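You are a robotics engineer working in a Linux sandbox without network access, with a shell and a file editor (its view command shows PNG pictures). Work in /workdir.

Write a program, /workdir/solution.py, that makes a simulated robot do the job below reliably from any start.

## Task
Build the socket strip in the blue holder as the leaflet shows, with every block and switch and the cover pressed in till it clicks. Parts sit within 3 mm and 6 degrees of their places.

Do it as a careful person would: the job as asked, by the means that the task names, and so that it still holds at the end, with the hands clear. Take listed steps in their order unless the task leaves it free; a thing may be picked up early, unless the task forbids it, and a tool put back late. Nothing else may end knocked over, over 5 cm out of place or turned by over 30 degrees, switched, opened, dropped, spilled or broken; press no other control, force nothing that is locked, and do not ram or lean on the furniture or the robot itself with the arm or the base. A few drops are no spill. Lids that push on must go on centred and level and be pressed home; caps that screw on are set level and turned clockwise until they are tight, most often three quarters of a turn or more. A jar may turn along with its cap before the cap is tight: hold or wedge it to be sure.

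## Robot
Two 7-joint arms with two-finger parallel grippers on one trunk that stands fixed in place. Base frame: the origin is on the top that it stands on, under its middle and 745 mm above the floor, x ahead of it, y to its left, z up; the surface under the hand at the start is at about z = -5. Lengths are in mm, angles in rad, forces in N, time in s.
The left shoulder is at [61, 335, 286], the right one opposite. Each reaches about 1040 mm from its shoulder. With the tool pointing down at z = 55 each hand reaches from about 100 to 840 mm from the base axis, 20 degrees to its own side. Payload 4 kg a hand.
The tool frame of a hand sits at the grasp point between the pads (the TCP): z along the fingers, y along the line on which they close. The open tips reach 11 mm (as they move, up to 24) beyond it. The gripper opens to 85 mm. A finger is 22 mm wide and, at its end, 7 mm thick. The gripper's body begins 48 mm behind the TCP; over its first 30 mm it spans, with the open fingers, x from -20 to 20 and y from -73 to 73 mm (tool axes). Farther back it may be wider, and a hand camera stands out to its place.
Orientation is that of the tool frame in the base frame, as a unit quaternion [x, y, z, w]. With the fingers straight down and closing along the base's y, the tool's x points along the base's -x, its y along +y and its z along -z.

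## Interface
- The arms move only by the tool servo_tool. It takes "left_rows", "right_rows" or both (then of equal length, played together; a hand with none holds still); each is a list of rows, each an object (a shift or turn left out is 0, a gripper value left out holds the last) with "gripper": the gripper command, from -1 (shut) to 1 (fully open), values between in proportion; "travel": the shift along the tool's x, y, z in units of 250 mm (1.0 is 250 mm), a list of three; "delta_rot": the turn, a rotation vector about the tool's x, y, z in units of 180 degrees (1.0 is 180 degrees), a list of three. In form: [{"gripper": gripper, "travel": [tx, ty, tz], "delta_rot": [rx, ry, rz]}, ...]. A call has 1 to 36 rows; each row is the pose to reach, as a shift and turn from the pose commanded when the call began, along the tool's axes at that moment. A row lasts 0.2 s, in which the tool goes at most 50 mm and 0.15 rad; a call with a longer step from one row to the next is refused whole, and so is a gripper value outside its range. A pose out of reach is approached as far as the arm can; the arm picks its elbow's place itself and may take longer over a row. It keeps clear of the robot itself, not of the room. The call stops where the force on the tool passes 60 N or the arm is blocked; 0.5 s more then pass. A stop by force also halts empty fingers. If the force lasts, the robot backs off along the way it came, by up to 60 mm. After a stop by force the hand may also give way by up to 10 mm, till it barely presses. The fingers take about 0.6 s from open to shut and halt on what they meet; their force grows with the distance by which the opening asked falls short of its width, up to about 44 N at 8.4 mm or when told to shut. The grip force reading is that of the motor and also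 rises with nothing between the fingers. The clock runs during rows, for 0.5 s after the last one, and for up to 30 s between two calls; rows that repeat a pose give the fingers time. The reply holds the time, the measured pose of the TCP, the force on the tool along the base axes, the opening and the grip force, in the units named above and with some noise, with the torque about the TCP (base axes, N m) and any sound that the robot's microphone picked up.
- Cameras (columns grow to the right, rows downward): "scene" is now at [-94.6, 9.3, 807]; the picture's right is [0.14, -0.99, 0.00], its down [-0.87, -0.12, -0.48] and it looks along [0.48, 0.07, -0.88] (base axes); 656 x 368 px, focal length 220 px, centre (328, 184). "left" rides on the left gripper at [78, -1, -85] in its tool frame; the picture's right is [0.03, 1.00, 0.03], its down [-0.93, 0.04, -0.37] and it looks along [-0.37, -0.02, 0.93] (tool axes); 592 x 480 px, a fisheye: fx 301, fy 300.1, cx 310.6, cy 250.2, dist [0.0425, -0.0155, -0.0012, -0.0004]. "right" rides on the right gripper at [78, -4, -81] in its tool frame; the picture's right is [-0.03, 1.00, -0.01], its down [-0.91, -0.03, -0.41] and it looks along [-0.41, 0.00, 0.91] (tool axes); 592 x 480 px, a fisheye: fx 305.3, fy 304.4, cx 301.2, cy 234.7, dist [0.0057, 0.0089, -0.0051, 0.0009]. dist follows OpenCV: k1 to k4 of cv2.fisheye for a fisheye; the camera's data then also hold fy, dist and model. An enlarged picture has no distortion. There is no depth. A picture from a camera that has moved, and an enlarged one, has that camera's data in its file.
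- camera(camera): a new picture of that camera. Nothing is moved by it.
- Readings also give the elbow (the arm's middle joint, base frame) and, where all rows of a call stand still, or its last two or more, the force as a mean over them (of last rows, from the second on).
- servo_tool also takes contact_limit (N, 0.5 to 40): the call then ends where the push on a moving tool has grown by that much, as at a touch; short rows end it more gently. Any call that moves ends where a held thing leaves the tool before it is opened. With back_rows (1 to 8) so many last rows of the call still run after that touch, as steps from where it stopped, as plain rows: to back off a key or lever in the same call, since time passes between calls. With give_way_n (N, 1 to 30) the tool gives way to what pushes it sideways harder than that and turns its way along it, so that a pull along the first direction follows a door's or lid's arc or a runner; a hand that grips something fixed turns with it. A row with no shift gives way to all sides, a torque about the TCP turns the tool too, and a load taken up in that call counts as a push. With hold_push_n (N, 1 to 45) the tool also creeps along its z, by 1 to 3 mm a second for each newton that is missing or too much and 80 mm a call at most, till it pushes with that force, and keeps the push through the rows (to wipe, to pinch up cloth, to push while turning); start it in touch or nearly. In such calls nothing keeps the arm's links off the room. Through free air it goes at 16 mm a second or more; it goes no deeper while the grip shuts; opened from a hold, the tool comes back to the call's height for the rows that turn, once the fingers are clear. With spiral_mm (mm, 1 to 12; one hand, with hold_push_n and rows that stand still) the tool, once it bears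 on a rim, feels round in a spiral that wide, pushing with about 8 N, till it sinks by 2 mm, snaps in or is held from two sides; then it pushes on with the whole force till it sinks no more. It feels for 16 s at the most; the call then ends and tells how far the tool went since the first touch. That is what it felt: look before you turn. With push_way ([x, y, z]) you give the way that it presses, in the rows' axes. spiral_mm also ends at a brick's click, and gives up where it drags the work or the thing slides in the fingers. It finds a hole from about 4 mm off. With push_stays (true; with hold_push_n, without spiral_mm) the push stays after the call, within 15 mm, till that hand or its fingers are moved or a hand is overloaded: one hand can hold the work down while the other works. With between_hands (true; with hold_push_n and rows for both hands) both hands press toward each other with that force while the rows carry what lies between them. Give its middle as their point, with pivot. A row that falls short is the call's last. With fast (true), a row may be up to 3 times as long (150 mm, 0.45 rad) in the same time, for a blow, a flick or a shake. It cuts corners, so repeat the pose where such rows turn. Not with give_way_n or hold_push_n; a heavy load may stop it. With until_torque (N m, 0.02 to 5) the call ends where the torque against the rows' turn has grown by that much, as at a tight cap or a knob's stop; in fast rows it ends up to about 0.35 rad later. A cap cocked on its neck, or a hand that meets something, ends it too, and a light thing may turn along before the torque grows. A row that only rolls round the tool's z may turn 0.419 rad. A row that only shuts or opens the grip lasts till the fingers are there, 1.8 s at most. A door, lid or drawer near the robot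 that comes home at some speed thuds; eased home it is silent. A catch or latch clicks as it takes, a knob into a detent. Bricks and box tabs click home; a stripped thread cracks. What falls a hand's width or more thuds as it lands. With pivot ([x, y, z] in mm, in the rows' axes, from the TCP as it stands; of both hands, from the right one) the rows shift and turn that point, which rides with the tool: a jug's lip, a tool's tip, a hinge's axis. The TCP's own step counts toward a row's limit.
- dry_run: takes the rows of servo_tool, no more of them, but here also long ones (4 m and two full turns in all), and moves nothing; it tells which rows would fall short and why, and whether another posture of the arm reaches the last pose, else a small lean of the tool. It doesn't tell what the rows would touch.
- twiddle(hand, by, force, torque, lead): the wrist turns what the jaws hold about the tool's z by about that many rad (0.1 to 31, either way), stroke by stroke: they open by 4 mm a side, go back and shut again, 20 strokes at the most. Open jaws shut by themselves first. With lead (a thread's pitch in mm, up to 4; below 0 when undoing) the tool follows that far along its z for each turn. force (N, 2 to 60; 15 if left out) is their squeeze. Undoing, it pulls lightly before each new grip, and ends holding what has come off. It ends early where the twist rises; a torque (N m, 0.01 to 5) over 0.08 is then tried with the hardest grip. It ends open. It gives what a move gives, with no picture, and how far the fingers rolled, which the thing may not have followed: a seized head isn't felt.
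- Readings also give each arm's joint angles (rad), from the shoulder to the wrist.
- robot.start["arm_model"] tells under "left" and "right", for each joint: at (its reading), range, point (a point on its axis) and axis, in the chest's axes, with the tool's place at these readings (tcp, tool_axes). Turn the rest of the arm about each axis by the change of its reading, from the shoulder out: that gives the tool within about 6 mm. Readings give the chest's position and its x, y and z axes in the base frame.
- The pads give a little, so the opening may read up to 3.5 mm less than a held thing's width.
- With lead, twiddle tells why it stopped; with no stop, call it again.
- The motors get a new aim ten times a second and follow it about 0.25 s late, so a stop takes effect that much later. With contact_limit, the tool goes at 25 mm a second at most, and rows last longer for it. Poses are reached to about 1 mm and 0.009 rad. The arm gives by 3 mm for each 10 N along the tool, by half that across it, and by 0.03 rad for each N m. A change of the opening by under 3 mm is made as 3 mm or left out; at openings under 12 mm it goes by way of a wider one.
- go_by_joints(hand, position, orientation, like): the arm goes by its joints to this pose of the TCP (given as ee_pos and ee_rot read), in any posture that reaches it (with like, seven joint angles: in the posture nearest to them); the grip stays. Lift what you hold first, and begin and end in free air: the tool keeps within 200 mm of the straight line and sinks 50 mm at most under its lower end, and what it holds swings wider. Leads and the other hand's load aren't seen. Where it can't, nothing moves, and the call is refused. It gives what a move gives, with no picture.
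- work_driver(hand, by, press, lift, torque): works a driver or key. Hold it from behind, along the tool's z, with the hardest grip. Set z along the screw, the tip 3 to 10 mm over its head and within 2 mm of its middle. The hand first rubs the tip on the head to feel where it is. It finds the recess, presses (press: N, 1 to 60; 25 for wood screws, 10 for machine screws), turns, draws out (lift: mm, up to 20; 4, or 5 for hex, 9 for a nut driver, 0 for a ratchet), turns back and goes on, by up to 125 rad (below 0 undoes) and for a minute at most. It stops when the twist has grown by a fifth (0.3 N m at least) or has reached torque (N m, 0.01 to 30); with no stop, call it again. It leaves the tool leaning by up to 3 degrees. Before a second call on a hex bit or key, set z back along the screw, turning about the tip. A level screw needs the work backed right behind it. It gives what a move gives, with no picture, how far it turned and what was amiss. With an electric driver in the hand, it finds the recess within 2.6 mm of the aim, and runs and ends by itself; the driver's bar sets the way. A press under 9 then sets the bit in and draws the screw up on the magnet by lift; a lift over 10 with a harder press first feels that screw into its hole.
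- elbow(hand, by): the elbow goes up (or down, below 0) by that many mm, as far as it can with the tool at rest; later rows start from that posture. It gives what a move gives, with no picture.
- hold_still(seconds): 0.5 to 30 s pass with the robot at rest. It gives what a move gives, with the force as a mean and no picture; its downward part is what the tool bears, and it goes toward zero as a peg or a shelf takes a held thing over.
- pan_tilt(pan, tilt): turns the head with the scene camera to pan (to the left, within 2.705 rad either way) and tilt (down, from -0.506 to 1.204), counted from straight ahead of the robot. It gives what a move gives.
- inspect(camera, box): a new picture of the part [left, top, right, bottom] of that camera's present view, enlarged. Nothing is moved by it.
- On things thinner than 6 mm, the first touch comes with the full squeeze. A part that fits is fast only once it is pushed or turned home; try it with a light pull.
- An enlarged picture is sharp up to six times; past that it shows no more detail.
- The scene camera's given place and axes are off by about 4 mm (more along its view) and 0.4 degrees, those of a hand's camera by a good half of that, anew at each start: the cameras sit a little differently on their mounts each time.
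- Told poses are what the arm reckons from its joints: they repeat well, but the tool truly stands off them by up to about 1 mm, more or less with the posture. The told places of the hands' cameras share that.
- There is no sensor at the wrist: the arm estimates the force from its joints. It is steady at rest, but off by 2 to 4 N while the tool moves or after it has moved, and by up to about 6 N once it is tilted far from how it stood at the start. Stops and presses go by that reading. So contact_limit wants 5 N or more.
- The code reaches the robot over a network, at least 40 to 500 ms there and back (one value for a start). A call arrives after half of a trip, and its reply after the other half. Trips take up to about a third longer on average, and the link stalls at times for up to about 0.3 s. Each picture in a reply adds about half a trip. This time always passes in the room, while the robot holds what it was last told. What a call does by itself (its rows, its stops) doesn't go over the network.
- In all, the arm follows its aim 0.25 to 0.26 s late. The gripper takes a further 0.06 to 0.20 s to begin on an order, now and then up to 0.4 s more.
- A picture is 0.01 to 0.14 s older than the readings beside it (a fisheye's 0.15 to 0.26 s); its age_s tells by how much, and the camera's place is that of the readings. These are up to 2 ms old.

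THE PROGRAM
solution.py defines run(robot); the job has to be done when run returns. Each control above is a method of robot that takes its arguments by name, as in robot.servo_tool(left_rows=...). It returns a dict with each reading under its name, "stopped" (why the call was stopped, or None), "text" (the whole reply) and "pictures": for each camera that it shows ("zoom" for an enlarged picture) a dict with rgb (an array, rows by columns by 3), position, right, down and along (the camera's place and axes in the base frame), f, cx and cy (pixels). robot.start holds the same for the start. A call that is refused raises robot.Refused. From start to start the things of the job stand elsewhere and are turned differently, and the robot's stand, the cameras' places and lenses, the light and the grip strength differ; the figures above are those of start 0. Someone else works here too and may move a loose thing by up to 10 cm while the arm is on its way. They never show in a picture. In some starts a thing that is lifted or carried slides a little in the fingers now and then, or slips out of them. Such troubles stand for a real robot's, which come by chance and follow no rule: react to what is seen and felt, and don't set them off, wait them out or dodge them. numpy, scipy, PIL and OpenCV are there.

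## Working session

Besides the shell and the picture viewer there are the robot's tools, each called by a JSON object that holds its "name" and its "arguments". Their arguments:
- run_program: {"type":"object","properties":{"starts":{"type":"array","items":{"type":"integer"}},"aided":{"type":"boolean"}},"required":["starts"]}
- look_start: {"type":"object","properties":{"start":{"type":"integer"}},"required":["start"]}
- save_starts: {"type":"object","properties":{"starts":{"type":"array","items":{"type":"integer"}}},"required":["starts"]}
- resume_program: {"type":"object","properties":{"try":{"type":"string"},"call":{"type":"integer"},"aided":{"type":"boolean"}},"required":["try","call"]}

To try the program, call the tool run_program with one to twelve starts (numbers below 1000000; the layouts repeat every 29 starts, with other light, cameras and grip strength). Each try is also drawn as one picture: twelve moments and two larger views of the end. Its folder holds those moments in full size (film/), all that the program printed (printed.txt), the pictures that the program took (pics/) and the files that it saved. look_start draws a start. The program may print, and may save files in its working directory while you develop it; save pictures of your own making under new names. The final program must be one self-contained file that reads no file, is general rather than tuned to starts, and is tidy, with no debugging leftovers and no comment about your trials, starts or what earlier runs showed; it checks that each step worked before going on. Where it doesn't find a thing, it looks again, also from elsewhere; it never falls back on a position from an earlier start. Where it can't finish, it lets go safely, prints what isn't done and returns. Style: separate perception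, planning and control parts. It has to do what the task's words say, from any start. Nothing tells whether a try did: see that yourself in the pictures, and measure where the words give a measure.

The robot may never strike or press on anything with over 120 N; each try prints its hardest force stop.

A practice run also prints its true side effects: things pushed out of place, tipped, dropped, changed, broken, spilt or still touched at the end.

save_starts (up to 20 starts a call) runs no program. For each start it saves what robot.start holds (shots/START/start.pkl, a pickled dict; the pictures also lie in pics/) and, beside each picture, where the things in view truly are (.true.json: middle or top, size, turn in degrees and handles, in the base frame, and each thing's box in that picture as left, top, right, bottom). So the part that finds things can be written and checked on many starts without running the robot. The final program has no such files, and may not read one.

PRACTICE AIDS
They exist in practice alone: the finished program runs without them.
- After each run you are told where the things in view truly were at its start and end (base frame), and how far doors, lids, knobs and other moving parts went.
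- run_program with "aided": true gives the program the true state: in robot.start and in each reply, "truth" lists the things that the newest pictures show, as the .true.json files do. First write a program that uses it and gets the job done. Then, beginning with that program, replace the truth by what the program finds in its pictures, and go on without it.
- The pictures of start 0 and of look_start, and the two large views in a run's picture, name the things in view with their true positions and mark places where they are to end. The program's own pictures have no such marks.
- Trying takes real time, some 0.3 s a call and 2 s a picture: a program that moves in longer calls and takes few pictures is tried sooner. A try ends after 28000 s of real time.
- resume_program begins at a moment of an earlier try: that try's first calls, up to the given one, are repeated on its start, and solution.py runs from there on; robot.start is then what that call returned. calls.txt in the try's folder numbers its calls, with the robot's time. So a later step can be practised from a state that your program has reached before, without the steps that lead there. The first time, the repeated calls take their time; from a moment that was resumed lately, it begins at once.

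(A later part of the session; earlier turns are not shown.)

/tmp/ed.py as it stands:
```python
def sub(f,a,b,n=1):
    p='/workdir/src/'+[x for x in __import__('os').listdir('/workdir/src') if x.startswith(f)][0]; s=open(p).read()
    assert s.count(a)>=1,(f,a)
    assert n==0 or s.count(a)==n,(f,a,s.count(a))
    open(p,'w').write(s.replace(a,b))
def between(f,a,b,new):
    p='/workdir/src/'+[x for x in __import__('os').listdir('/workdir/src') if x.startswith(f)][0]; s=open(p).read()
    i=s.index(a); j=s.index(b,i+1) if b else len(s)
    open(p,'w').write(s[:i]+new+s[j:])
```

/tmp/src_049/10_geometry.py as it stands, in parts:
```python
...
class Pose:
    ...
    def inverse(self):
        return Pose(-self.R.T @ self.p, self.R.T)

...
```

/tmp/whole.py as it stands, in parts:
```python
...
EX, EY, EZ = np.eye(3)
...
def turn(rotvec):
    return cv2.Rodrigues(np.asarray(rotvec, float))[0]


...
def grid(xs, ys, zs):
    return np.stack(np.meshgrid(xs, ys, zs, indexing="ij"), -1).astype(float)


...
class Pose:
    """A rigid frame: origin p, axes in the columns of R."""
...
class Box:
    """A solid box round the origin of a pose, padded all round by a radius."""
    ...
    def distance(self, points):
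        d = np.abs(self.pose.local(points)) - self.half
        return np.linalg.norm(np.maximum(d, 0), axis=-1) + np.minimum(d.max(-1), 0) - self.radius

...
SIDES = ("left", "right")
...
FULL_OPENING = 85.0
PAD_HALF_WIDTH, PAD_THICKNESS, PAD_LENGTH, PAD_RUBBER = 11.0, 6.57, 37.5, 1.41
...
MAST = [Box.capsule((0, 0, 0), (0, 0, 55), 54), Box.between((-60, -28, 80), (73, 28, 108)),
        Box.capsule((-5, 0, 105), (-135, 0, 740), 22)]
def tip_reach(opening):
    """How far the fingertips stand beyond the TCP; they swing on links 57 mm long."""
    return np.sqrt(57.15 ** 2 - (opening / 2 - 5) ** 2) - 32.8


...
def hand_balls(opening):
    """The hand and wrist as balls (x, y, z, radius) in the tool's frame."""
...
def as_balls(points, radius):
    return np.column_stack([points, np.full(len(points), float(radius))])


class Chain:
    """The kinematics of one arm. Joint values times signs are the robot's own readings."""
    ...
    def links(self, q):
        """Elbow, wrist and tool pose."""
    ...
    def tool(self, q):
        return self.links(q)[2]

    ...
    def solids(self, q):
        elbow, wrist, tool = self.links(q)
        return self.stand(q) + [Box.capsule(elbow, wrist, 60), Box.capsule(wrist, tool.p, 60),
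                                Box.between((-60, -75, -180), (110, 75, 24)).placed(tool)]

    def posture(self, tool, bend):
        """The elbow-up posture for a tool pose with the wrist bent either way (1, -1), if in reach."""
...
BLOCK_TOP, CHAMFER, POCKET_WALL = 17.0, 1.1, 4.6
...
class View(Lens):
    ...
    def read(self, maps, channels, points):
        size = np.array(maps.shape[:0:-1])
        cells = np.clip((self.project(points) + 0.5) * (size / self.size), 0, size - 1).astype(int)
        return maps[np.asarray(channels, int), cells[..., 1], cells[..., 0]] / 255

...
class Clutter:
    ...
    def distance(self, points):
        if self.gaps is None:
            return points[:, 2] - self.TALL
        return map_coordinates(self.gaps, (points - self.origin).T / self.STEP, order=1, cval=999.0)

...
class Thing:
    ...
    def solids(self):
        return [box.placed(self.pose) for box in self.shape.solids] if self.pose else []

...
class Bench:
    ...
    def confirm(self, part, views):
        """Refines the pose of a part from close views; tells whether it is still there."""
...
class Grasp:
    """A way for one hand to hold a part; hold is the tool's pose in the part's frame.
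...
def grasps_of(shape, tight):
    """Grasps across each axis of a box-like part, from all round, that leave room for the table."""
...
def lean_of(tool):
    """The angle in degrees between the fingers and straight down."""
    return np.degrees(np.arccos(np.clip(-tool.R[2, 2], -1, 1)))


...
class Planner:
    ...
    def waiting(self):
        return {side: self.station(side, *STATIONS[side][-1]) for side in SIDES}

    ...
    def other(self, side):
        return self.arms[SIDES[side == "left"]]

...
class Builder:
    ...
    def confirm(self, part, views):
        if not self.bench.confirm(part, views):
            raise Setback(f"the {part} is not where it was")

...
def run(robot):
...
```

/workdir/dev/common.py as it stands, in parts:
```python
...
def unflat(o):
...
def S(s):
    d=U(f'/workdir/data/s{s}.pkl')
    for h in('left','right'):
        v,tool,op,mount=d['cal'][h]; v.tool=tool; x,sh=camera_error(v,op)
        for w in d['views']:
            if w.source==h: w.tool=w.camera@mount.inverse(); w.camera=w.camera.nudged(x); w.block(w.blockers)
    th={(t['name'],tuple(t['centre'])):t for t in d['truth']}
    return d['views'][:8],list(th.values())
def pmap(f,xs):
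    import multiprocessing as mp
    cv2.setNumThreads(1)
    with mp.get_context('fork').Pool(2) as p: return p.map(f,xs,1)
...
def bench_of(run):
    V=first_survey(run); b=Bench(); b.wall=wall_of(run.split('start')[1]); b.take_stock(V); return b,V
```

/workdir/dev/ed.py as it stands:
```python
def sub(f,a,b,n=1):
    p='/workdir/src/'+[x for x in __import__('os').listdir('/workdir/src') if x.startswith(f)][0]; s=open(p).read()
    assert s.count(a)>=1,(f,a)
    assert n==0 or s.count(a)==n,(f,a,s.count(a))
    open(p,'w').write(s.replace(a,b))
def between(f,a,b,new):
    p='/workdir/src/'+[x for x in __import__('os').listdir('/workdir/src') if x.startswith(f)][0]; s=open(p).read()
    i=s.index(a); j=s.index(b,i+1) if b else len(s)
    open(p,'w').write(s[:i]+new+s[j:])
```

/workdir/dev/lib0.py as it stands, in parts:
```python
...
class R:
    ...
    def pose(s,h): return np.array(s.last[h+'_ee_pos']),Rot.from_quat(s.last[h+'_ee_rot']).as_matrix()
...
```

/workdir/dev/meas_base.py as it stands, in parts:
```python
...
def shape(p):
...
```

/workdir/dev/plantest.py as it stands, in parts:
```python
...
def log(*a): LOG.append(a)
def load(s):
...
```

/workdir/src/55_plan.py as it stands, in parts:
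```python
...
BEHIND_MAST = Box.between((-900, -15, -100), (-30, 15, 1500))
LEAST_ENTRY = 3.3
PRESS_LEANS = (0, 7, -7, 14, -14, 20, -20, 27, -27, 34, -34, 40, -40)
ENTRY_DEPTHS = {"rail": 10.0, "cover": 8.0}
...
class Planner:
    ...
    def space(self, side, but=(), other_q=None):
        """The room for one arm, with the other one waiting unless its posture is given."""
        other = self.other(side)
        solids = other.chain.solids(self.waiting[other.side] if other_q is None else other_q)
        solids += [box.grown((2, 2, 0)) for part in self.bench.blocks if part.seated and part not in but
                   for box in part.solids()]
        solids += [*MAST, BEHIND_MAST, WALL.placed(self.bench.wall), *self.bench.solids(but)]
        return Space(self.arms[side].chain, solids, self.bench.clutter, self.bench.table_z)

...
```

```bash
cd /workdir && cat src/15_robot.py src/50_space.py
```

```text
# ======================================================================
# Models: the robot
# ======================================================================

SIDES = ("left", "right")
UPPER_ARM, FOREARM, WRIST_TO_TCP = 420.8, 314.3, 309.5
JOINT_LOW = np.array([-2.9, -2.0, -2.9, 0.3, -2.8, -1.9, -2.8])
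JOINT_HIGH = np.array([2.9, 2.0, 2.9, 2.5, 2.8, 1.9, 2.8])
JOINT_LEVERS = np.array([400, 400, 300, 400, 200, 330, 120])
FULL_OPENING = 85.0
PAD_HALF_WIDTH, PAD_THICKNESS, PAD_LENGTH, PAD_RUBBER = 11.0, 6.57, 37.5, 1.41
PAD_GIVE = 1.2
FINGERTIPS = np.array([0, 0, 24.0])
FINGERS_DOWN = np.diag([1.0, -1.0, -1.0])
MAST = [Box.capsule((0, 0, 0), (0, 0, 55), 54), Box.between((-60, -28, 80), (73, 28, 108)),
        Box.capsule((-5, 0, 105), (-135, 0, 740), 22)]


def tip_reach(opening):
    """How far the fingertips stand beyond the TCP; they swing on links 57 mm long."""
    return np.sqrt(57.15 ** 2 - (opening / 2 - 5) ** 2) - 32.8


def finger_boxes(opening):
    """Both fingers with their linkage, in the tool's frame."""
    half, tip = opening / 2, tip_reach(opening)
    pieces = [(PAD_HALF_WIDTH, half, half + PAD_THICKNESS, tip - PAD_LENGTH, tip),
              (8, half + PAD_THICKNESS, half + 14, tip - 22, tip - 3),
              (10, half + PAD_THICKNESS, half + 21, tip - 40, tip - 22),
              (20, half, half + 34, tip - 62, tip - 41),
              (20, half, 64 + opening / 9, -95, -48 + opening / 8),
              (20, 0, half, -95, -48)]
    return [Box.between((-x, side * y0, z0), (x, side * y1, z1))
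            for x, y0, y1, z0, z1 in pieces for side in (1, -1)]


def pad_edges(opening):
    """The edges of the finger pads as the hand's own camera sees them, in the tool's frame."""
    tip, x, lines = tip_reach(opening - 0.4), PAD_HALF_WIDTH, []
    for side in (1, -1):
        inner, seam, outer = side * (opening / 2 + np.array([0, PAD_RUBBER, PAD_THICKNESS]))
        lines += [((x, seam, tip - 35), (x, seam, tip - 6), EY * side),
                  ((x, outer, tip - 35), (x, outer, tip - 6), EY * 0),
                  ((-x, inner, tip - 34), (-x, inner, tip - 6), -EX),
                  ((x, inner + side, tip - PAD_LENGTH), (x, outer - side, tip - PAD_LENGTH), EZ),
                  ((-7, inner, tip), (7, inner, tip), EZ)]
    return Edges.join(Edges.line(a, b, 1.0, (-EZ, -EZ), bright) for a, b, bright in lines)


@lru_cache(maxsize=None)
def hand_balls(opening):
    """The hand and wrist as balls (x, y, z, radius) in the tool's frame."""
    boxes = finger_boxes(opening)
    fine = np.concatenate([box.surface(7) for box in boxes[:4]])
    coarse = np.concatenate([box.surface(20) for box in boxes[4:]])
    body = [(0, 0, -90, 46), (0, 0, -130, 48), (0, 0, -180, 48), (0, 0, -245, 48), (0, 0, -310, 58),
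            (85, 0, -95, 31), (55, 0, -120, 30), (-40, 0, -97, 30), (50, 25, -152, 40), (50, -25, -152, 40)]
    return np.concatenate([as_balls(fine, 0), as_balls(coarse, 2), body])


def as_balls(points, radius):
    return np.column_stack([points, np.full(len(points), float(radius))])


class Chain:
    """The kinematics of one arm. Joint values times signs are the robot's own readings."""

    def __init__(self, side):
        sign = 1 if side == "left" else -1
        self.shoulder = np.array([60.0, 330.0 * sign, 285.8])
        self.signs = np.array([-sign, 1, sign, 1, sign, 1, sign])
        foot = self.shoulder * [1, 1, 0]
        self.column = [Box(Pose(foot - 10 * EZ), (51, 51, 10)), Box.capsule(foot, self.shoulder, 48)]

    def links(self, q):
        """Elbow, wrist and tool pose."""
        upper = turn(EZ * q[0]) @ turn(EY * q[1])
        fore = upper @ turn(EZ * q[2]) @ turn(EY * q[3])
        hand = fore @ turn(EZ * q[4]) @ turn(EY * q[5]) @ turn(EZ * (q[6] + np.pi))
        elbow = self.shoulder + UPPER_ARM * upper[:, 2]
        wrist = elbow + FOREARM * fore[:, 2]
        return elbow, wrist, Pose(wrist + WRIST_TO_TCP * hand[:, 2], hand)

    def tool(self, q):
        return self.links(q)[2]

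    def stand(self, q):
        """Foot plate, column and upper arm as solids."""
        return [*self.column, Box.capsule(self.shoulder, self.links(q)[0], 62)]

    def solids(self, q):
        elbow, wrist, tool = self.links(q)
        return self.stand(q) + [Box.capsule(elbow, wrist, 60), Box.capsule(wrist, tool.p, 60),
                                Box.between((-60, -75, -180), (110, 75, 24)).placed(tool)]

    def posture(self, tool, bend):
        """The elbow-up posture for a tool pose with the wrist bent either way (1, -1), if in reach."""
        way = tool.p - WRIST_TO_TCP * tool.R[:, 2] - self.shoulder
        span = np.linalg.norm(way)
        elbow = np.arccos(np.clip((span ** 2 - UPPER_ARM ** 2 - FOREARM ** 2) / (2 * UPPER_ARM * FOREARM), -1, 1))
        lift = np.arccos(way[2] / span) - np.arctan2(FOREARM * np.sin(elbow), UPPER_ARM + FOREARM * np.cos(elbow))
        rest = (turn(EZ * heading(way)) @ turn(EY * (lift + elbow))).T @ tool.R
        roll, pitch = heading(bend * rest[:, 2]), bend * np.arccos(np.clip(rest[2, 2], -1, 1))
        twist = heading(-(turn(EZ * roll) @ turn(EY * pitch)).T @ rest[:, 0])
        q = np.array([heading(way), lift, 0, elbow, roll, pitch, twist])
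        return q if (q > JOINT_LOW).all() and (q < JOINT_HIGH).all() else None

    def with_tips_at(self, q, point):
        """The posture q with shoulder and elbow reset so that the fingertips come near a point."""
        q, free = q.copy(), [0, 1, 3]
        for _ in range(8):
            here = self.tool(q)(FINGERTIPS)
            slopes = np.array([self.tool(q + 1e-3 * step)(FINGERTIPS) - here for step in np.eye(7)[free]]) / 1e-3
            q[free] += np.clip(np.linalg.solve(slopes @ slopes.T + 400 * np.eye(3), slopes @ (point - here)), -0.3, 0.3)
            q[free] = np.clip(q, JOINT_LOW, JOINT_HIGH)[free]
        return q


# ======================================================================
# Planning: free space and ways through it
# ======================================================================

CARRY_HEIGHT, CLOSING_IN = 95.0, 35.0
SIGHT_LINE = unit((-0.25, 0, 1))


class Space:
    """The room that one arm has among solids, clutter and its own stand."""

    def __init__(self, chain, solids, clutter, table_z):
        self.chain, self.clutter, self.table_z = chain, clutter, table_z
        self.origins = np.array([box.pose.p for box in solids])[:, None]
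        self.axes = np.array([box.pose.R for box in solids])
        self.halves = np.array([box.half for box in solids])[:, None]
        self.radii = np.array([box.radius for box in solids])[:, None]

    def to_solids(self, points, which=slice(None)):
        d = np.abs((points - self.origins[which]) @ self.axes[which]) - self.halves[which]
        return np.linalg.norm(np.maximum(d, 0), axis=-1) + np.minimum(d.max(-1), 0) - self.radii[which]

    def gaps(self, points, which=slice(None)):
        return np.minimum(self.to_solids(points, which).min(0, initial=np.inf), self.clutter.distance(points))

    def room(self, balls):
        """The least gap between these balls and anything else; gaps over 30 mm are not told apart."""
        points, radii = balls[:, :3], balls[:, 3]
        middle = points.mean(0, keepdims=True)
        near = self.to_solids(middle)[:, 0] < (np.linalg.norm(points - middle, axis=1) + radii).max() + 30
        return min((self.gaps(points, near) - radii).min(), 30.0)

    def clearance(self, q, opening, load=None):
        """The least gap round the hand, the forearm and a load (points in the tool's frame)."""
        elbow, wrist, tool = self.chain.links(q)
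        hand = hand_balls(round(opening))
        if load is not None:
            hand = np.concatenate([as_balls(load, 0), hand])
        hand = np.column_stack([tool(hand[:, :3]), hand[:, 3]])
        if (hand[:, 2] - hand[:, 3]).min() < self.table_z + 1.5:
            return -1.0
        arm = as_balls(np.concatenate([np.linspace(wrist, elbow, 6), [(elbow + self.chain.shoulder) / 2]]), 55)
        own = min((box.distance(hand[:, :3]) - hand[:, 3]).min() for box in self.chain.stand(q))
        slim = hand[:, 3] < 10
        return min(own, self.room(hand[slim]), self.room(np.concatenate([hand[~slim], arm])))

    def descent(self, tool, bend, opening, least):
        """The least clearance on the way down to a tool pose; -1 if under least or out of reach."""
        poses = (tool, overhead(tool, self.table_z), tool.towards(poised(tool), 0.5), poised(tool), tool.raised(-10))
        postures = [self.chain.posture(pose, bend) for pose in poses]
        if any(q is None for q in postures) or np.abs(postures[0] - postures[1]).max() > 0.9:
            return -1.0
        gaps = []
        for q in postures[:-1]:
            gaps.append(self.clearance(q, opening))
            if gaps[-1] < least:
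                return -1.0
        return min(gaps)

    def way(self, start, goal, opening, load=None):
        """Postures that lead from start to goal with the joints turning evenly in between, or None."""
        a, b = (self.chain.tool(q)(FINGERTIPS) for q in (start, goal))
        least = min(8.0, *(self.clearance(q, opening, load) - 1 for q in (start, goal)))

        def is_free(stops, rise=260):
            postures = [q for here, there in zip(stops, stops[1:])
                        for q in np.linspace(here, there, int(stride(here, there) / 25) + 2)[1:]]
            heights = [self.chain.tool(q)(FINGERTIPS)[2] for q in postures]
            return min(a[2], b[2]) - 15 < min(heights) and max(heights) < max(a[2], b[2]) + rise + 30 and all(
                self.clearance(q, opening, load) > least for q in postures[::5] + postures)

        aside = unit(np.cross(EZ, b - a + 1e-3))
        for rise, bulge, legs in product((0, 60, 150, 260), (0, 90, -90, 200, -200), (1, 2, 4, 7)):
            shares = (1 - np.cos(np.linspace(0, np.pi, legs + 1))) / 2 if rise else np.linspace(0, 1, legs + 1)
            stops = [self.chain.with_tips_at(start + (goal - start) * share,
                                             a + (b - a) * share + EZ * rise + aside * bulge * np.sin(np.pi * share))
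                     for share in shares[1:-1]] + [goal]
            if (legs > 1 or not (rise or bulge)) and is_free([start] + stops, rise):
                return stops
        return self.winding_way(start, goal, is_free)

    def winding_way(self, start, goal, is_free):
        """Grows random branches from both ends till two of them meet."""
        random, trees = np.random.default_rng(0), ([[start]], [[goal]])
        for turn_of in (0, 1) * 600:
            target = random.uniform(JOINT_LOW, JOINT_HIGH) * (1, 1, 0, 1, 1, 1, 1)
            branch = min(trees[turn_of], key=lambda branch: stride(branch[-1], target))
            tips = self.chain.tool(branch[-1])(FINGERTIPS) + random.normal(40 * EZ, 60)
            q = self.chain.with_tips_at(branch[-1] + np.clip(target - branch[-1], -1, 1) * random.random(7), tips)
            if is_free([branch[-1], q]):
                trees[turn_of].append(branch + [q])
                out, back = (min(tree, key=lambda branch: stride(branch[-1], q)) for tree in trees)
                if is_free([out[-1], back[-1]]):
                    stops = out + back[::-1]
                    for k in range(len(stops) - 2, 0, -1):
                        if is_free([stops[k - 1], stops[k + 1]]):
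                            del stops[k]
                    return stops[1:]
        return None


def stride(start, goal):
    """About how far the parts of an arm go between two postures."""
    return np.abs(goal - start) @ JOINT_LEVERS


def lifted(tool, table_z):
    """A tool pose raised to the height at which things are carried."""
    return tool.raised(max(0.0, table_z + CARRY_HEIGHT - tool(FINGERTIPS)[2]))


def poised(tool):
    """Where the hand stands before it closes in on a tool pose along the plane of its pads."""
    way = EZ - tool.R[:, 1] * tool.R[2, 1]
    return tool.moved(way * CLOSING_IN / way[2])


def overhead(tool, table_z):
    """Where the way down to a tool pose begins."""
    return lifted(poised(tool), table_z)


def sights_round(direction, bearings, elevations, distances):
    """Offsets of an eye round a direction, with angles in degrees."""
    return [turn(EZ * (heading(direction) + bearing)) @ turn(-EY * elevation) @ EX * distance
            for bearing, elevation, distance in product(np.radians(bearings), np.radians(elevations), distances)]


def viewpoint(mount, eye, target, yaw=0.0):
    """The tool pose from which the hand's camera looks from eye at target, past the fingers."""
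    upright = turn(EZ * yaw) @ FINGERS_DOWN
    R = swing(upright @ SIGHT_LINE, unit(np.subtract(target, eye))) @ upright
    return Pose(eye - R @ mount.p, R)
```

```bash
cd /workdir && ls runs/051_start122 | grep -v "^k" ; sed -n '420,436p' runs/051_start122/calls.txt | cut -c1-400
```

```text
calls.txt
film
film.png
log.txt
pics
printed.txt
solution.py
420 795.4 s servo_tool
421 796.4 s servo_tool
422 797.5 s servo_tool
423 799.2 s servo_tool
424 802.1 s go_by_joints
425 804.1 s go_by_joints
426 806.5 s servo_tool
427 807.4 s servo_tool
428 811.8 s go_by_joints
429 813.2 s servo_tool
430 815.5 s servo_tool
431 816.6 s servo_tool
432 818.3 s servo_tool
433 823.2 s go_by_joints
434 824.4 s hold_still
435 824.5 s inspect
436 833.9 s go_by_joints
```

```bash
cd /workdir && cat > dev/selfgap.py <<'E'
exec(open('/workdir/dev/plantest.py').read().split('def short')[0])
import re
b,P,arms=load(1)
for h in SIDES: print(h,'waiting',P.waiting[h],Chain(h).links(P.waiting[h])[:2])
def gap(side,q):
    c=Chain(side); o=P.other(side); e,w,t=c.links(q); hb=hand_balls(30); hb=np.column_stack([t(hb[:,:3]),hb[:,3]])
    arm=as_balls(np.linspace(w,e,6),55); S=o.chain.solids(P.waiting[o.side])
    g=lambda B:[round(float((s.distance(B[:,:3])-B[:,3]).min())) for s in S[:3]]
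    gm=lambda B:[round(float((s.distance(B[:,:3])-B[:,3]).min())) for s in MAST]
    up=as_balls(np.linspace(c.shoulder,e,6),55)
    return 'hand',g(hb),'arm',g(arm),'mast',gm(np.vstack([hb,arm,up])),'wrist',w.round(),'elbow',e.round()
if __name__=='__main__':
  seen=set()
  for f in sorted(glob.glob('/workdir/runs/0[45]*_start*/log.txt')):
    L=[l for l in open(f) if 'refusal' in l or 'out of reach' in l and 'SETBACK' in l]
    for i,l in enumerate(L):
        if 'refusal' not in l: continue
        v=[np.array(x.split(),float) for x in re.findall(r'\[([-\d. ]+)\]',l.split(']',1)[1])]; side=l.split()[4]; k=(f,tuple(v[1]))
        if k in seen: continue
        seen.add(k); n=sum(str(l.split('] [')[1]) in m for m in L[i:i+3])
        if n==3: print(f.split('/')[-2],side,n,v[1],v[3].round(),*gap(side,v[1]))
E
python dev/selfgap.py | cut -c1-230
```

```text
left waiting [ 1.42  0.1   0.    1.74 -0.29  1.57  1.38] (array([ 66.37, 371.36, 704.51]), array([112.48, 670.83, 621.  ]))
right waiting [-1.23  0.15  0.    1.69  0.32  1.6  -1.17] (array([  80.69, -388.84,  701.95]), array([ 181.22, -674.79,  618.84]))
042_start2946 right 3 [-0.42 -1.87  0.    2.5  -1.17  0.8  -1.81] [ -42. -508.  540.] hand [624, 512, 494] arm [514, 501, 487] mast [213, 194, 171] wrist [-138. -242.  416.] elbow [-307. -166.  162.]
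049_start104 right 3 [ 0.07 -1.61  0.    2.5   0.13  0.39  0.06] [ 179. -306.  557.] hand [729, 574, 534] arm [716, 615, 592] mast [297, 295, 259] wrist [-116. -342.  467.] elbow [-359. -359.  269.]
051_start117 right 3 [ 1.39  1.04  0.    0.8   0.05  1.14 -0.31] [177. 377. 112.] hand [95, 2, -1] arm [366, 73, 2] mast [268, 253, 114] wrist [180. 325. 415.] elbow [125.  27. 499.]
051_start122 right 3 [ 1.37  0.94  0.    1.06  0.14  0.81 -0.37] [174. 389. 110.] hand [97, 2, 3] arm [355, 75, 19] mast [283, 270, 126] wrist [185. 283. 403.] elbow [128.   3. 534.]
051_start122 right 3 [1.37 0.94 0.   1.06 0.14 0.81 2.78] [174. 389. 110.] hand [97, 2, 11] arm [355, 75, 19] mast [268, 249, 126] wrist [185. 283. 403.] elbow [128.   3. 534.]
051_start122 right 3 [1.35 0.88 0.   1.26 0.26 0.56 2.64] [174. 384. 109.] hand [95, 4, 18] arm [339, 80, 42] mast [257, 239, 136] wrist [189. 245. 385.] elbow [131. -14. 554.]
```

```bash
cd /workdir && cat > /tmp/t2.py <<'E'
import sys
src=open('/workdir/dev/selfgap.py').read().split("if __name__")[0]; exec(src)
def one(f):
    d=pickle.load(open(f,'rb'))
    if not d['views']: return
    v=d['views'][0]; t=unflat(v['tool']); side=v['side']; q=Chain(side).posture(t,1)
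    if q is None: return
    g=gap(side,q); return (min(g[1]+g[3]),f[14:],side,t.p.round(),round(lean_of(t)),*g[:4])
R=[r for r in pmap(one,sorted(glob.glob('/workdir/runs/0[345]*_start*/k*base.pkl')+glob.glob('/workdir/runs/0[345]*_start*/k*confirm.pkl'))) if r]
R.sort(key=lambda r:r[0]); print(len(R))
for r in R[:40]: print(*r)
E
python /tmp/t2.py | cut -c1-200
```

```text
left waiting [ 1.42  0.1   0.    1.74 -0.29  1.57  1.38] (array([ 66.37, 371.36, 704.51]), array([112.48, 670.83, 621.  ]))
right waiting [-1.23  0.15  0.    1.69  0.32  1.6  -1.17] (array([  80.69, -388.84,  701.95]), array([ 181.22, -674.79,  618.84]))
2435
2 051_start115/k013base.pkl right [169. 418. 111.] 20 hand [98, 7, 2] arm [352, 65, 5]
5 051_start122/k032base.pkl right [171. 413. 110.] 20 hand [97, 5, 6] arm [352, 66, 9]
6 051_start122/k006base.pkl right [161. 286. 109.] 20 hand [88, 6, 37] arm [361, 114, 75]
6 051_start122/k023base.pkl right [170. 424. 109.] 27 hand [100, 6, 10] arm [336, 61, 17]
7 039_start21/k050confirm.pkl left [ 107. -215.  113.] 0 hand [98, 7, 15] arm [372, 82, 23]
7 049_start108/k052confirm.pkl left [ 109. -214.  112.] 0 hand [101, 7, 15] arm [372, 82, 22]
8 049_start102/k089confirm.pkl left [ 150. -324.  118.] 20 hand [98, 8, 15] arm [376, 126, 75]
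10 042_start43/k067base.pkl right [232. 309. 113.] 0 hand [141, 10, 22] arm [384, 117, 56]
11 039_start18/k031confirm.pkl left [ 128. -200.  111.] 0 hand [104, 23, 11] arm [373, 95, 42]
11 051_start113/k047confirm.pkl left [ 110. -150.  110.] 10 hand [146, 19, 11] arm [366, 86, 34]
16 042_start22/k052confirm.pkl left [167. -97. 110.] 27 hand [148, 52, 16] arm [337, 56, 19]
16 049_start104/k099confirm.pkl left [ 185. -302.  115.] 20 hand [104, 16, 43] arm [368, 122, 82]
16 049_start109/k060confirm.pkl left [166. -97. 109.] 27 hand [148, 52, 16] arm [336, 56, 20]
17 039_start21/k014confirm.pkl right [187. 249. 113.] 10 hand [111, 17, 18] arm [384, 137, 87]
17 042_start28/k083base.pkl right [206. 271. 112.] 0 hand [112, 29, 17] arm [377, 105, 45]
17 051_start117/k060base.pkl right [187. 288. 112.] 0 hand [109, 21, 17] arm [374, 88, 20]
18 039_start15/k077confirm.pkl left [ 151. -323.  116.] 27 hand [95, 18, 27] arm [372, 150, 112]
18 039_start18/k029confirm.pkl left [180. -41. 105.] 40 hand [145, 40, 18] arm [292, 43, 21]
18 042_start23/k067confirm.pkl left [ 305. -107.  113.] 40 hand [158, 45, 18] arm [302, 48, 22]
18 042_start28/k076base.pkl right [200. 333. 112.] 0 hand [116, 22, 18] arm [375, 91, 21]
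18 049_start110/k082confirm.pkl left [ 304. -106.  113.] 40 hand [157, 44, 18] arm [302, 47, 21]
18 051_start114/k046confirm.pkl left [ 112. -167.  117.] 0 hand [132, 31, 18] arm [386, 118, 69]
19 042_start27/k040confirm.pkl left [ 113. -166.  118.] 0 hand [133, 32, 19] arm [387, 120, 71]
19 049_start109/k006base.pkl right [203. 283. 112.] 0 hand [111, 30, 19] arm [376, 99, 36]
19 051_start117/k061base.pkl right [189. 288. 112.] 0 hand [110, 23, 19] arm [374, 89, 22]
20 042_start22/k006base.pkl right [203. 283. 112.] 0 hand [112, 31, 20] arm [377, 101, 37]
21 039_start18/k019confirm.pkl left [189. -89. 108.] 27 hand [145, 58, 21] arm [334, 61, 24]
22 039_start15/k032confirm.pkl left [ 283. -157.  138.] 31 hand [171, 73, 22] arm [358, 81, 25]
22 051_start119/k020confirm.pkl right [119. 239. 112.] 40 hand [92, 25, 22] arm [364, 186, 169]
22 051_start123/k056confirm.pkl left [  47. -152.  116.] 0 hand [144, 26, 22] arm [389, 124, 80]
23 039_start21/k075confirm.pkl right [182. 268. 113.] 0 hand [109, 23, 23] arm [374, 92, 26]
23 049_start105/k021confirm.pkl left [191. -89. 109.] 27 hand [147, 61, 23] arm [335, 64, 26]
24 039_start18/k080confirm.pkl right [ 94.  64. 108.] 27 hand [151, 62, 24] arm [336, 65, 28]
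24 042_start48/k043confirm.pkl right [145. 171. 114.] 0 hand [132, 37, 24] arm [383, 124, 74]
24 049_start105/k100confirm.pkl right [ 95.  64. 108.] 27 hand [151, 62, 24] arm [337, 65, 27]
25 039_start12/k074confirm.pkl left [ 124. -138.  112.] 10 hand [161, 27, 25] arm [371, 96, 47]
25 049_start102/k039confirm.pkl left [ 283. -168.  138.] 31 hand [171, 69, 25] arm [359, 85, 28]
25 049_start110/k031confirm.pkl left [ 324. -185.  113.] 40 hand [161, 57, 25] arm [308, 60, 25]
25 051_start118/k053confirm.pkl right [ 19. 146. 109.] 0 hand [147, 25, 39] arm [384, 128, 84]
26 049_start110/k022confirm.pkl left [ 290. -250.  117.] 20 hand [159, 53, 26] arm [360, 85, 29]
```

```bash
cd /workdir && cat > dev/mkbench.py <<'E'
exec(open('/workdir/dev/common.py').read())
def log(*a): pass
def f(run):
    s=int(run.split('start')[1]); b,V=bench_of(run); b.mounts={v.side:v.tool.inverse()@v.camera for v in V}
    if all(p.pose for p in b.parts): pickle.dump(b,open(f'/workdir/data/bench{s%29}.pkl','wb')); print(run,s%29,b.base.pose.p.round(),round(b.scale,3),flush=True)
    else: print(run,'incomplete')
pmap(f,sys.argv[1:])
E
mkdir -p /tmp/oldbench && cp data/bench*.pkl /tmp/oldbench/ && time python dev/mkbench.py 051_start112 051_start113 051_start114 051_start115 051_start117 051_start122 049_start104 049_start109 049_start110 049_start111; grep -n "def grown" -A4 src/10_geometry.py; grep -n "def capsule" -A5 src/10_geometry.py
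```

```text
051_start112 25 [290. 370.  13.] 0.949
051_start113 26 [272. 268.  10.] 0.949
051_start114 27 [277. 149.  17.] 1.027
051_start115 28 [190. 428.  11.] 0.949
051_start117 1 [173. 421.  13.] 1.023
051_start122 6 [181. 297.   9.] 1.006
049_start104 17 [303. 282.  16.] 1.028
049_start109 22 [225. 282.  10.] 1.015
049_start110 23 [268. 142.  19.] 1.024
049_start111 24 [235. 220.  13.] 1.027
105:    def grown(self, margin):
106-        return Box(self.pose, np.maximum(self.half + margin, 0), self.radius)
107-
108-    def scaled(self, scale):
109-        return Box(Pose(self.pose.p * scale, self.pose.R), self.half * scale)
101:    def capsule(cls, a, b, radius):
102-        way = np.subtract(b, a)
103-        return cls(Pose(a + way / 2, swing(EZ, unit(way))), EZ * np.linalg.norm(way) / 2, radius)
104-
105-    def grown(self, margin):
106-        return Box(self.pose, np.maximum(self.half + margin, 0), self.radius)
real	2m11.705s
user	4m11.089s
sys	0m0.876s
```

```bash
cd /workdir && python - <<'E'
exec(open('dev/ed.py').read())
sub('55','''        solids = other.chain.solids(self.waiting[other.side] if other_q is None else other_q)
''','''        solids = [Box(box.pose, box.half, box.radius + GAP_BETWEEN_ARMS)
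                  for box in other.chain.solids(self.waiting[other.side] if other_q is None else other_q)]
''')
sub('55','LEAST_ENTRY = 3.3\n','LEAST_ENTRY, GAP_BETWEEN_ARMS = 3.3, 10.0\n')
E
python dev/plantest.py 1 6 28 35 30 57 v | cut -c1-700
```

```text
1 [173. 421.] 25 carries 1 right presses 25s rail:L27>27[30](1s)pl27 rail:L20>20[30](2s)pl20 mains:R40>50L0>0[0](1s)pl0 fuse:L50>40L0>0[7](2s)pl0 breaker:L40>50L10>10[-0](1s)pl7 lamp:L0>0L40>50L10>10[-7](3s)pl7 outlet:L20>20[0](1s)pl20 outlet:L27>27[7](0s)pl27 outlet:L27>27[0](1s)pl27 outlet:R0>0[0](1s)pr0 red switch:R20>20R40>50L10>10[0](3s)pl14 yellow switch:L40>50L20>20T[0](2s)pl20 green switch[275 245]:NONE[0](1s)pl27 blue switch:L40>50R10>10[0](1s)pl27 charger:L40>50L27>27[-2](2s)pl20 cover:L20>20[-28](1s)pl27
6 [181. 297.] 24 carries 8 right presses 29s rail:R20>20[30](2s)pr14 rail:R10>10[0](3s)pr7 mains:L40>50L20>20[0](1s)pl20 fuse:R40>50L20>20T[0](4s)pl20 breaker[312 133]:NONE[0](0s)pl27 lamp:R40>50L27>27T[0](3s)pl27 outlet:L27>27[0](1s)pl27 outlet:R10>10[0](1s)pr7 outlet:R27>27[7](1s)pr0 outlet:R0>0[0](2s)pr0 red switch:R40>50L40>40[-3](2s)pl27 yellow switch:L40>50R10>10[0](2s)pl27 green switch:L40>50R0>0[0](2s)pr0 blue switch:R0>0R40>50R0>0[0](1s)pr0 charger:L27>63R0>0[0](2s)pr0 cover:L27>27[28](2s)pl34
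28 [190. 428.] 28 carries 1 right presses 24s rail:L20>20[30](1s)pl27 rail:L20>20[0](2s)pl20 mains:L40>50L0>0[0](1s)pl0 fuse:L40>50L0>0[-7](2s)pl0 breaker:L27>63L0>0[-0](1s)pl0 lamp:L0>0L40>50L10>10[-7](1s)pl7 outlet:L20>20[-0](1s)pl14 outlet:L20>20[0](1s)pl20 outlet:L20>20[0](1s)pl27 outlet:L20>20[0](1s)pl27 red switch:L27>27L40>50L10>10[-0](1s)pl14 yellow switch:L40>50L20>20T[0](3s)pl20 green switch:L27>27L40>50L20>20T[0](3s)pl20 blue switch:R40>50R0>0[0](1s)pr0 charger:R40>50R0>0[0](1s)pl20 cover:L20>20[-29](2s)pl20
35 [181. 297.] 26 carries 8 right presses 33s rail:R20>20[30](2s)pr14 rail:R10>10[0](3s)pr7 mains:R10>10R40>50L20>20[-0](3s)pl20 fuse:L40>50L20>20T[0](2s)pl20 breaker[382  -2]:NONE[0](0s)pl27 lamp:L0>0L40>50L27>27T[0](4s)pl27 outlet:L10>10L40>50R10>10[0](3s)pl27 outlet:R10>10[0](1s)pr7 outlet:R27>27[7](1s)pr0 outlet:R0>0[0](2s)pr0 red switch:L40>40[3](0s)pl27 yellow switch:R10>10[0](1s)pl27 green switch:L10>10R0>0[0](3s)pr0 blue switch:R0>0R40>50R0>0[0](1s)pr0 charger:R40>50R0>0[0](1s)pr0 cover:L27>27[28](2s)pl34
30 [173. 421.] 25 carries 2 right presses 25s rail:L27>27[30](1s)pl27 rail:L20>20[30](2s)pl20 mains:L40>50L0>0[0](1s)pl0 fuse:L40>50L0>0[-7](2s)pl0 breaker:L27>63L10>10[0](0s)pl7 lamp:L10>10[-7](1s)pl7 outlet:L40>50L20>20[0](2s)pl20 outlet:L27>27[0](0s)pl27 outlet:L27>27[0](1s)pl27 outlet:L0>0L40>50R0>0[0](4s)pr0 red switch:R27>63L10>10[-0](1s)pl14 yellow switch:R40>50L20>20T[-0](3s)pl20 green switch[275 245]:NONE[0](1s)pl27 blue switch:L40>50R10>10[0](2s)pl27 charger:L40>50R10>10[-0](2s)pr0 cover:L20>20[-28](1s)pl27
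57 [190. 428.] 30 carries 3 right presses 29s rail:L20>20[30](1s)pl27 rail:L20>20[0](2s)pl20 mains:L10>10L40>50L0>0[0](2s)pl0 fuse:L40>50L0>0[-7](2s)pl0 breaker:L27>27L50>40L0>0[0](1s)pl0 lamp:L40>50L10>10[-7](1s)pl7 outlet:L20>20L40>50L20>20[-0](2s)pl14 outlet:L40>50L20>20[0](1s)pl20 outlet:R0>0[0](1s)pr0 outlet:R0>0[0](1s)pr0 red switch:R10>10R40>50L10>10[0](3s)pl14 yellow switch:L50>40L20>20T[0](3s)pl20 green switch:R40>50R10>10T[0](1s)pl20 blue switch:L40>50R0>0[0](2s)pr0 charger:R0>0[0](1s)pl20 cover:L20>20[-29](2s)pl20
```

```bash
cd /workdir && for r in 112 117 119 123; do echo "== $r"; grep -B6 -A9 -m1 "fingers missed" runs/051_start$r/log.txt | grep -v -E "keep|bench|faces|-- " | cut -c1-200; done
```

```text
== 112
[582 627 c304] route breaker 169.67 60 [('l', 27, 17, 0, 94, -59), ('l', 27, 17, 0, 146, 556), ('l', 50, 17, 0, 146, 556), ('l', 40, 17, 0, 146, 556), ('l', 10, 17, 5, 146, 556), ('l', 10, 17, 5, 295,
[619 647 c310] confirm breaker 1 0.77 [-0.6   0.65  0.  ] 0.2 True at [ 93.23 -58.46   3.08]
[628 652 c317] grip 17.1 0.0
[630 653 c318] SETBACK the fingers missed the breaker
[747 755 c364] strays 10528 [0.95, 0.95, 0.95, 0.94, 0.94, 0.94, 0.94, 0.94]
[747 755 c364] stray breaker 4 [  7.55 -92.88   2.66] [ 1.   -0.01  0.  ] True
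[747 760 c364] route breaker 155.02 19 [('r', 50, 17, 5, 8, -93), ('r', 40, 17, 5, 164, 16), ('l', 0, 17, 6, 164, 16), ('l', 0, 17, 6, 295, 488)]
== 117
[531 637 c314] route breaker 104.02 6 [('l', 40, 18, 0, 394, -10), ('l', 50, 18, 0, 434, 16), ('l', 10, 18, 0, 434, 16), ('l', 10, 18, 0, 161, 546)]
[536 640 c318] confirm breaker 1 0.69 [0.02 0.07 0.  ] 0.13 True at [394.01  -9.63   2.81]
[542 643 c322] grip 18.45 0.0
[543 644 c323] SETBACK the fingers missed the breaker
[644 708 c358] confirm breaker 1 0.75 [ 0.45 -0.16  0.  ] 1.44 True at [349.03 -78.12   2.81]
[644 709 c358] route breaker 145.09 8 [('l', 10, 38, 10, 349, -78), ('l', 10, 38, 10, 326, -38), ('l', 40, 18, 0, 326, -38), ('l', 50, 18, 0, 470, -164), ('l', 10, 18, 0, 470, -164), ('l', 10, 18, 0, 
== 119
[1066 1043 c587] route outlet 68.36 3 [('l', 20, 33, 0, 473, -235), ('l', 20, 33, 0, 274, 303)]
[1076 1052 c592] confirm outlet 1 0.82 [ 0.43 -1.17  0.  ] 1.01 True at [ 473.07 -236.41   16.46]
[1084 1056 c597] grip 32.96 0.0
[1085 1057 c598] SETBACK the fingers missed the outlet
[1169 1116 c631] route outlet 58.42 2 [('r', 0, 33, 0, 464, -301), ('r', 0, 33, 0, 274, 303)]
[1190 1127 c639] confirm outlet 1 0.8 [ 0.39 -0.52  0.  ] 1.14 True at [ 464.7  -301.62   16.46]
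[1200 1132 c646] grip 32.96 32.9
== 123
[625 688 c381] route lamp 122.44 15 [('l', 40, 11, 0, 494, 133), ('l', 50, 11, 0, 488, 160), ('l', 20, 11, 2, 488, 160), ('l', 20, 11, 2, 252, 269)]
[633 692 c385] confirm lamp 1 0.89 [0.06 0.15 0.  ] 0.44 True at [493.86 132.73   3.33]
[640 696 c390] grip 11.25 0.0
[641 697 c391] SETBACK the fingers missed the lamp
[742 764 c429] confirm lamp 1 0.85 [ 0.4  -0.02  0.  ] 179.87 False at [465.98  64.07   3.33]
```

```bash
cd /workdir && python - <<'E'
exec(open('dev/ed.py').read())
between('55',"# How far the middle of the fingertips goes past","\n\nclass Grasp",'''# How far the middle of the fingertips goes past a part's face, and by what share of a leaning pad's dip less.
BITES = ((12.0, 0.0), (6.5, 0.5), (4.0, 0.8))
LEAST_PATCH, PATCH_COST = 30.0, 700.0

# The angles of the fingers to a part's faces, each with the cosine from which on a face counts as met.
SLANTS = [(angle, 0.7) for angle in (0, 10, 20, 27, 40, 50, 63, 70, 80)] + [(angle, 0.4) for angle in (27, 40, 50, 63)]
''')
between('55',"def grasps_of","def lean_of",'''def grasps_of(shape, tight):
    """Grasps across each axis of a box-like part that leave room for the table; the less the pads cover, the dearer."""
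    corners = np.concatenate([box.corners() for box in shape.solids])
    middle, half = (corners.max(0) + corners.min(0)) / 2, shape.half
    pad = grid(np.arange(0.5 - PAD_HALF_WIDTH, PAD_HALF_WIDTH), [0], -np.arange(0.5, 16)).reshape(-1, 3)
    offsets = shape.offsets() if shape.long else (0, 4.5, -4.5) + (7, -7) * int(shape.slender)
    for axis, sign, quarters, (angle, facing), (depth, share), offset in product(
            range(3), (1, -1), range(4), SLANTS, BITES if tight else BITES[:-1], offsets):
        closing, width = np.eye(3)[axis] * sign, np.ptp(corners[:, axis])
        approach = turn(np.eye(3)[axis] * np.radians(90 * quarters + angle))[:, axis - 1]
        corner, met = PAD_HALF_WIDTH * np.sqrt(np.maximum(1 - approach ** 2, 0)), (np.abs(approach) > facing) & (half < 40)
        depths = np.minimum(depth - share * corner * (met.sum() == 1), 2 * half - 2.3 - corner)
        tips = np.where(met, np.sign(approach) * (depths - half), offset * EX)
        tips[axis] = middle[axis]
        if width < FULL_OPENING - 10 and offset in (0, tips[0]):
            R = np.array([np.cross(closing, approach), closing, approach]).T
            patch = (np.abs(tips + pad @ R.T) < np.maximum(half - CHAMFER, 0.5)).all(1).sum()
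            if patch > LEAST_PATCH:
                cost = PATCH_COST / patch + (1, 0, 10)[axis] + (offset / 12) ** 2 + abs(offset) / 4
                yield from (Grasp(side, Pose(tips - approach * tip_reach(width), R), width, cost, tight) for side in SIDES)


''')
E
python dev/plantest.py 1 6 28 35 30 57 v | cut -c1-700
```

```text
1 [173. 421.] 27 carries 1 right presses 53s rail:L27>27[30](2s)pl27 rail:L20>20[30](4s)pl20 mains:R40>50L0>0[0](3s)pl0 fuse:L40>50L0>0[4](4s)pl0 breaker:L40>50L10>10[4](3s)pl7 lamp:L0>0L40>50L10>10[7](5s)pl7 outlet:L20>20[0](2s)pl20 outlet:L27>27[-0](1s)pl27 outlet:L27>27[0](1s)pl27 outlet:R0>0[0](3s)pr0 red switch:R20>20R40>50L10>10[-4](8s)pl14 yellow switch:L40>50L27>27[5](3s)pl20 green switch:R40>50L40>40[5](3s)pl27 blue switch:L40>50R10>10[0](3s)pl27 charger:L40>50L27>27[-2](5s)pl20 cover:L20>20[-28](2s)pl27
6 [181. 297.] 26 carries 8 right presses 54s rail:R20>20[30](3s)pr14 rail:R10>10[0](5s)pr7 mains:L40>50L20>20[0](1s)pl20 fuse:R40>50L27>27[-7](4s)pl20 breaker:L20>20L40>50L27>27[4](3s)pl27 lamp:R40>50L40>40[-7](5s)pl27 outlet:L27>27[0](1s)pl27 outlet:R10>10[0](3s)pr7 outlet:R20>20[4](3s)pr0 outlet:R0>0[0](4s)pr0 red switch:R40>50L40>40[0](4s)pl27 yellow switch:L40>50R10>10[0](4s)pl27 green switch:L40>50R0>0[0](4s)pr0 blue switch:R27>63R0>0[0](2s)pr0 charger:L27>63R0>0[4](4s)pr0 cover:L27>27[28](4s)pl34
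28 [190. 428.] 28 carries 1 right presses 53s rail:L20>20[30](2s)pl27 rail:L20>20[0](3s)pl20 mains:L40>50L0>0[0](2s)pl0 fuse:L40>50L0>0[-7](4s)pl0 breaker:L27>63L10>10[-4](3s)pl0 lamp:L0>0L50>40L10>10[7](6s)pl7 outlet:L20>20[-0](2s)pl14 outlet:L20>20[0](2s)pl20 outlet:L20>20[0](2s)pl27 outlet:L20>20[0](3s)pl27 red switch:L27>27L40>50L10>10[4](3s)pl14 yellow switch:L40>50L20>20[-5](4s)pl20 green switch:L0>0L40>50R10>10[5](9s)pl20 blue switch:R40>50R0>0[0](1s)pr0 charger:R40>50R0>0[-4](3s)pl20 cover:L20>20[-29](4s)pl20
35 [181. 297.] 28 carries 5 right presses 63s rail:R20>20[30](3s)pr14 rail:R10>10[0](5s)pr7 mains:R10>10R40>50L20>20[-0](9s)pl20 fuse:L27>63L27>27[7](4s)pl20 breaker:L27>27L40>50L27>27[4](1s)pl27 lamp:L0>0L40>50L40>40[7](7s)pl27 outlet:L10>10L50>40L27>27[0](7s)pl27 outlet:R10>10[0](3s)pr7 outlet:R27>27[-0](3s)pr0 outlet:R0>0[0](4s)pr0 red switch:L40>40[-0](1s)pl27 yellow switch:R10>10[0](1s)pl27 green switch:L27>27[-5](2s)pl20 blue switch:L10>10L40>50L20>20[-5](7s)pl14 charger:L40>50L0>0[-4](3s)pl7 cover:L27>27[28](3s)pl34
30 [173. 421.] 26 carries 2 right presses 45s rail:L27>27[30](2s)pl27 rail:L20>20[30](4s)pl20 mains:L40>50L0>0[0](2s)pl0 fuse:L40>50L0>0[-4](2s)pl0 breaker:L40>50L10>10[-4](1s)pl7 lamp:L10>10[-7](1s)pl7 outlet:L40>50L20>20[-0](3s)pl20 outlet:L27>27[0](1s)pl27 outlet:L27>27[0](1s)pl27 outlet:L0>0L40>50R0>0[0](8s)pr0 red switch:R27>63L10>10[4](2s)pl14 yellow switch:R40>50L27>27[-5](3s)pl20 green switch:L40>40[5](1s)pl27 blue switch:L40>50R10>10[0](4s)pl27 charger:L40>50R0>0[0](5s)pr0 cover:L20>20[-28](2s)pl27
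57 [190. 428.] 30 carries 3 right presses 61s rail:L20>20[30](2s)pl27 rail:L20>20[0](3s)pl20 mains:L10>10L40>50L0>0[0](4s)pl0 fuse:L40>50L0>0[-7](4s)pl0 breaker:L27>27L50>40L10>10[4](7s)pl0 lamp:L40>50L10>10[-7](3s)pl7 outlet:L20>20L40>50L20>20[-0](6s)pl14 outlet:L40>50L20>20[0](3s)pl20 outlet:R0>0[0](2s)pr0 outlet:R0>0[0](3s)pr0 red switch:R10>10R40>50L10>10[4](8s)pl14 yellow switch:L40>50L20>20[5](4s)pl20 green switch:R40>50R10>10[5](1s)pl20 blue switch:L40>50R0>0[0](4s)pr0 charger:R0>0[-4](2s)pl20 cover:L20>20[-29](3s)pl20
```

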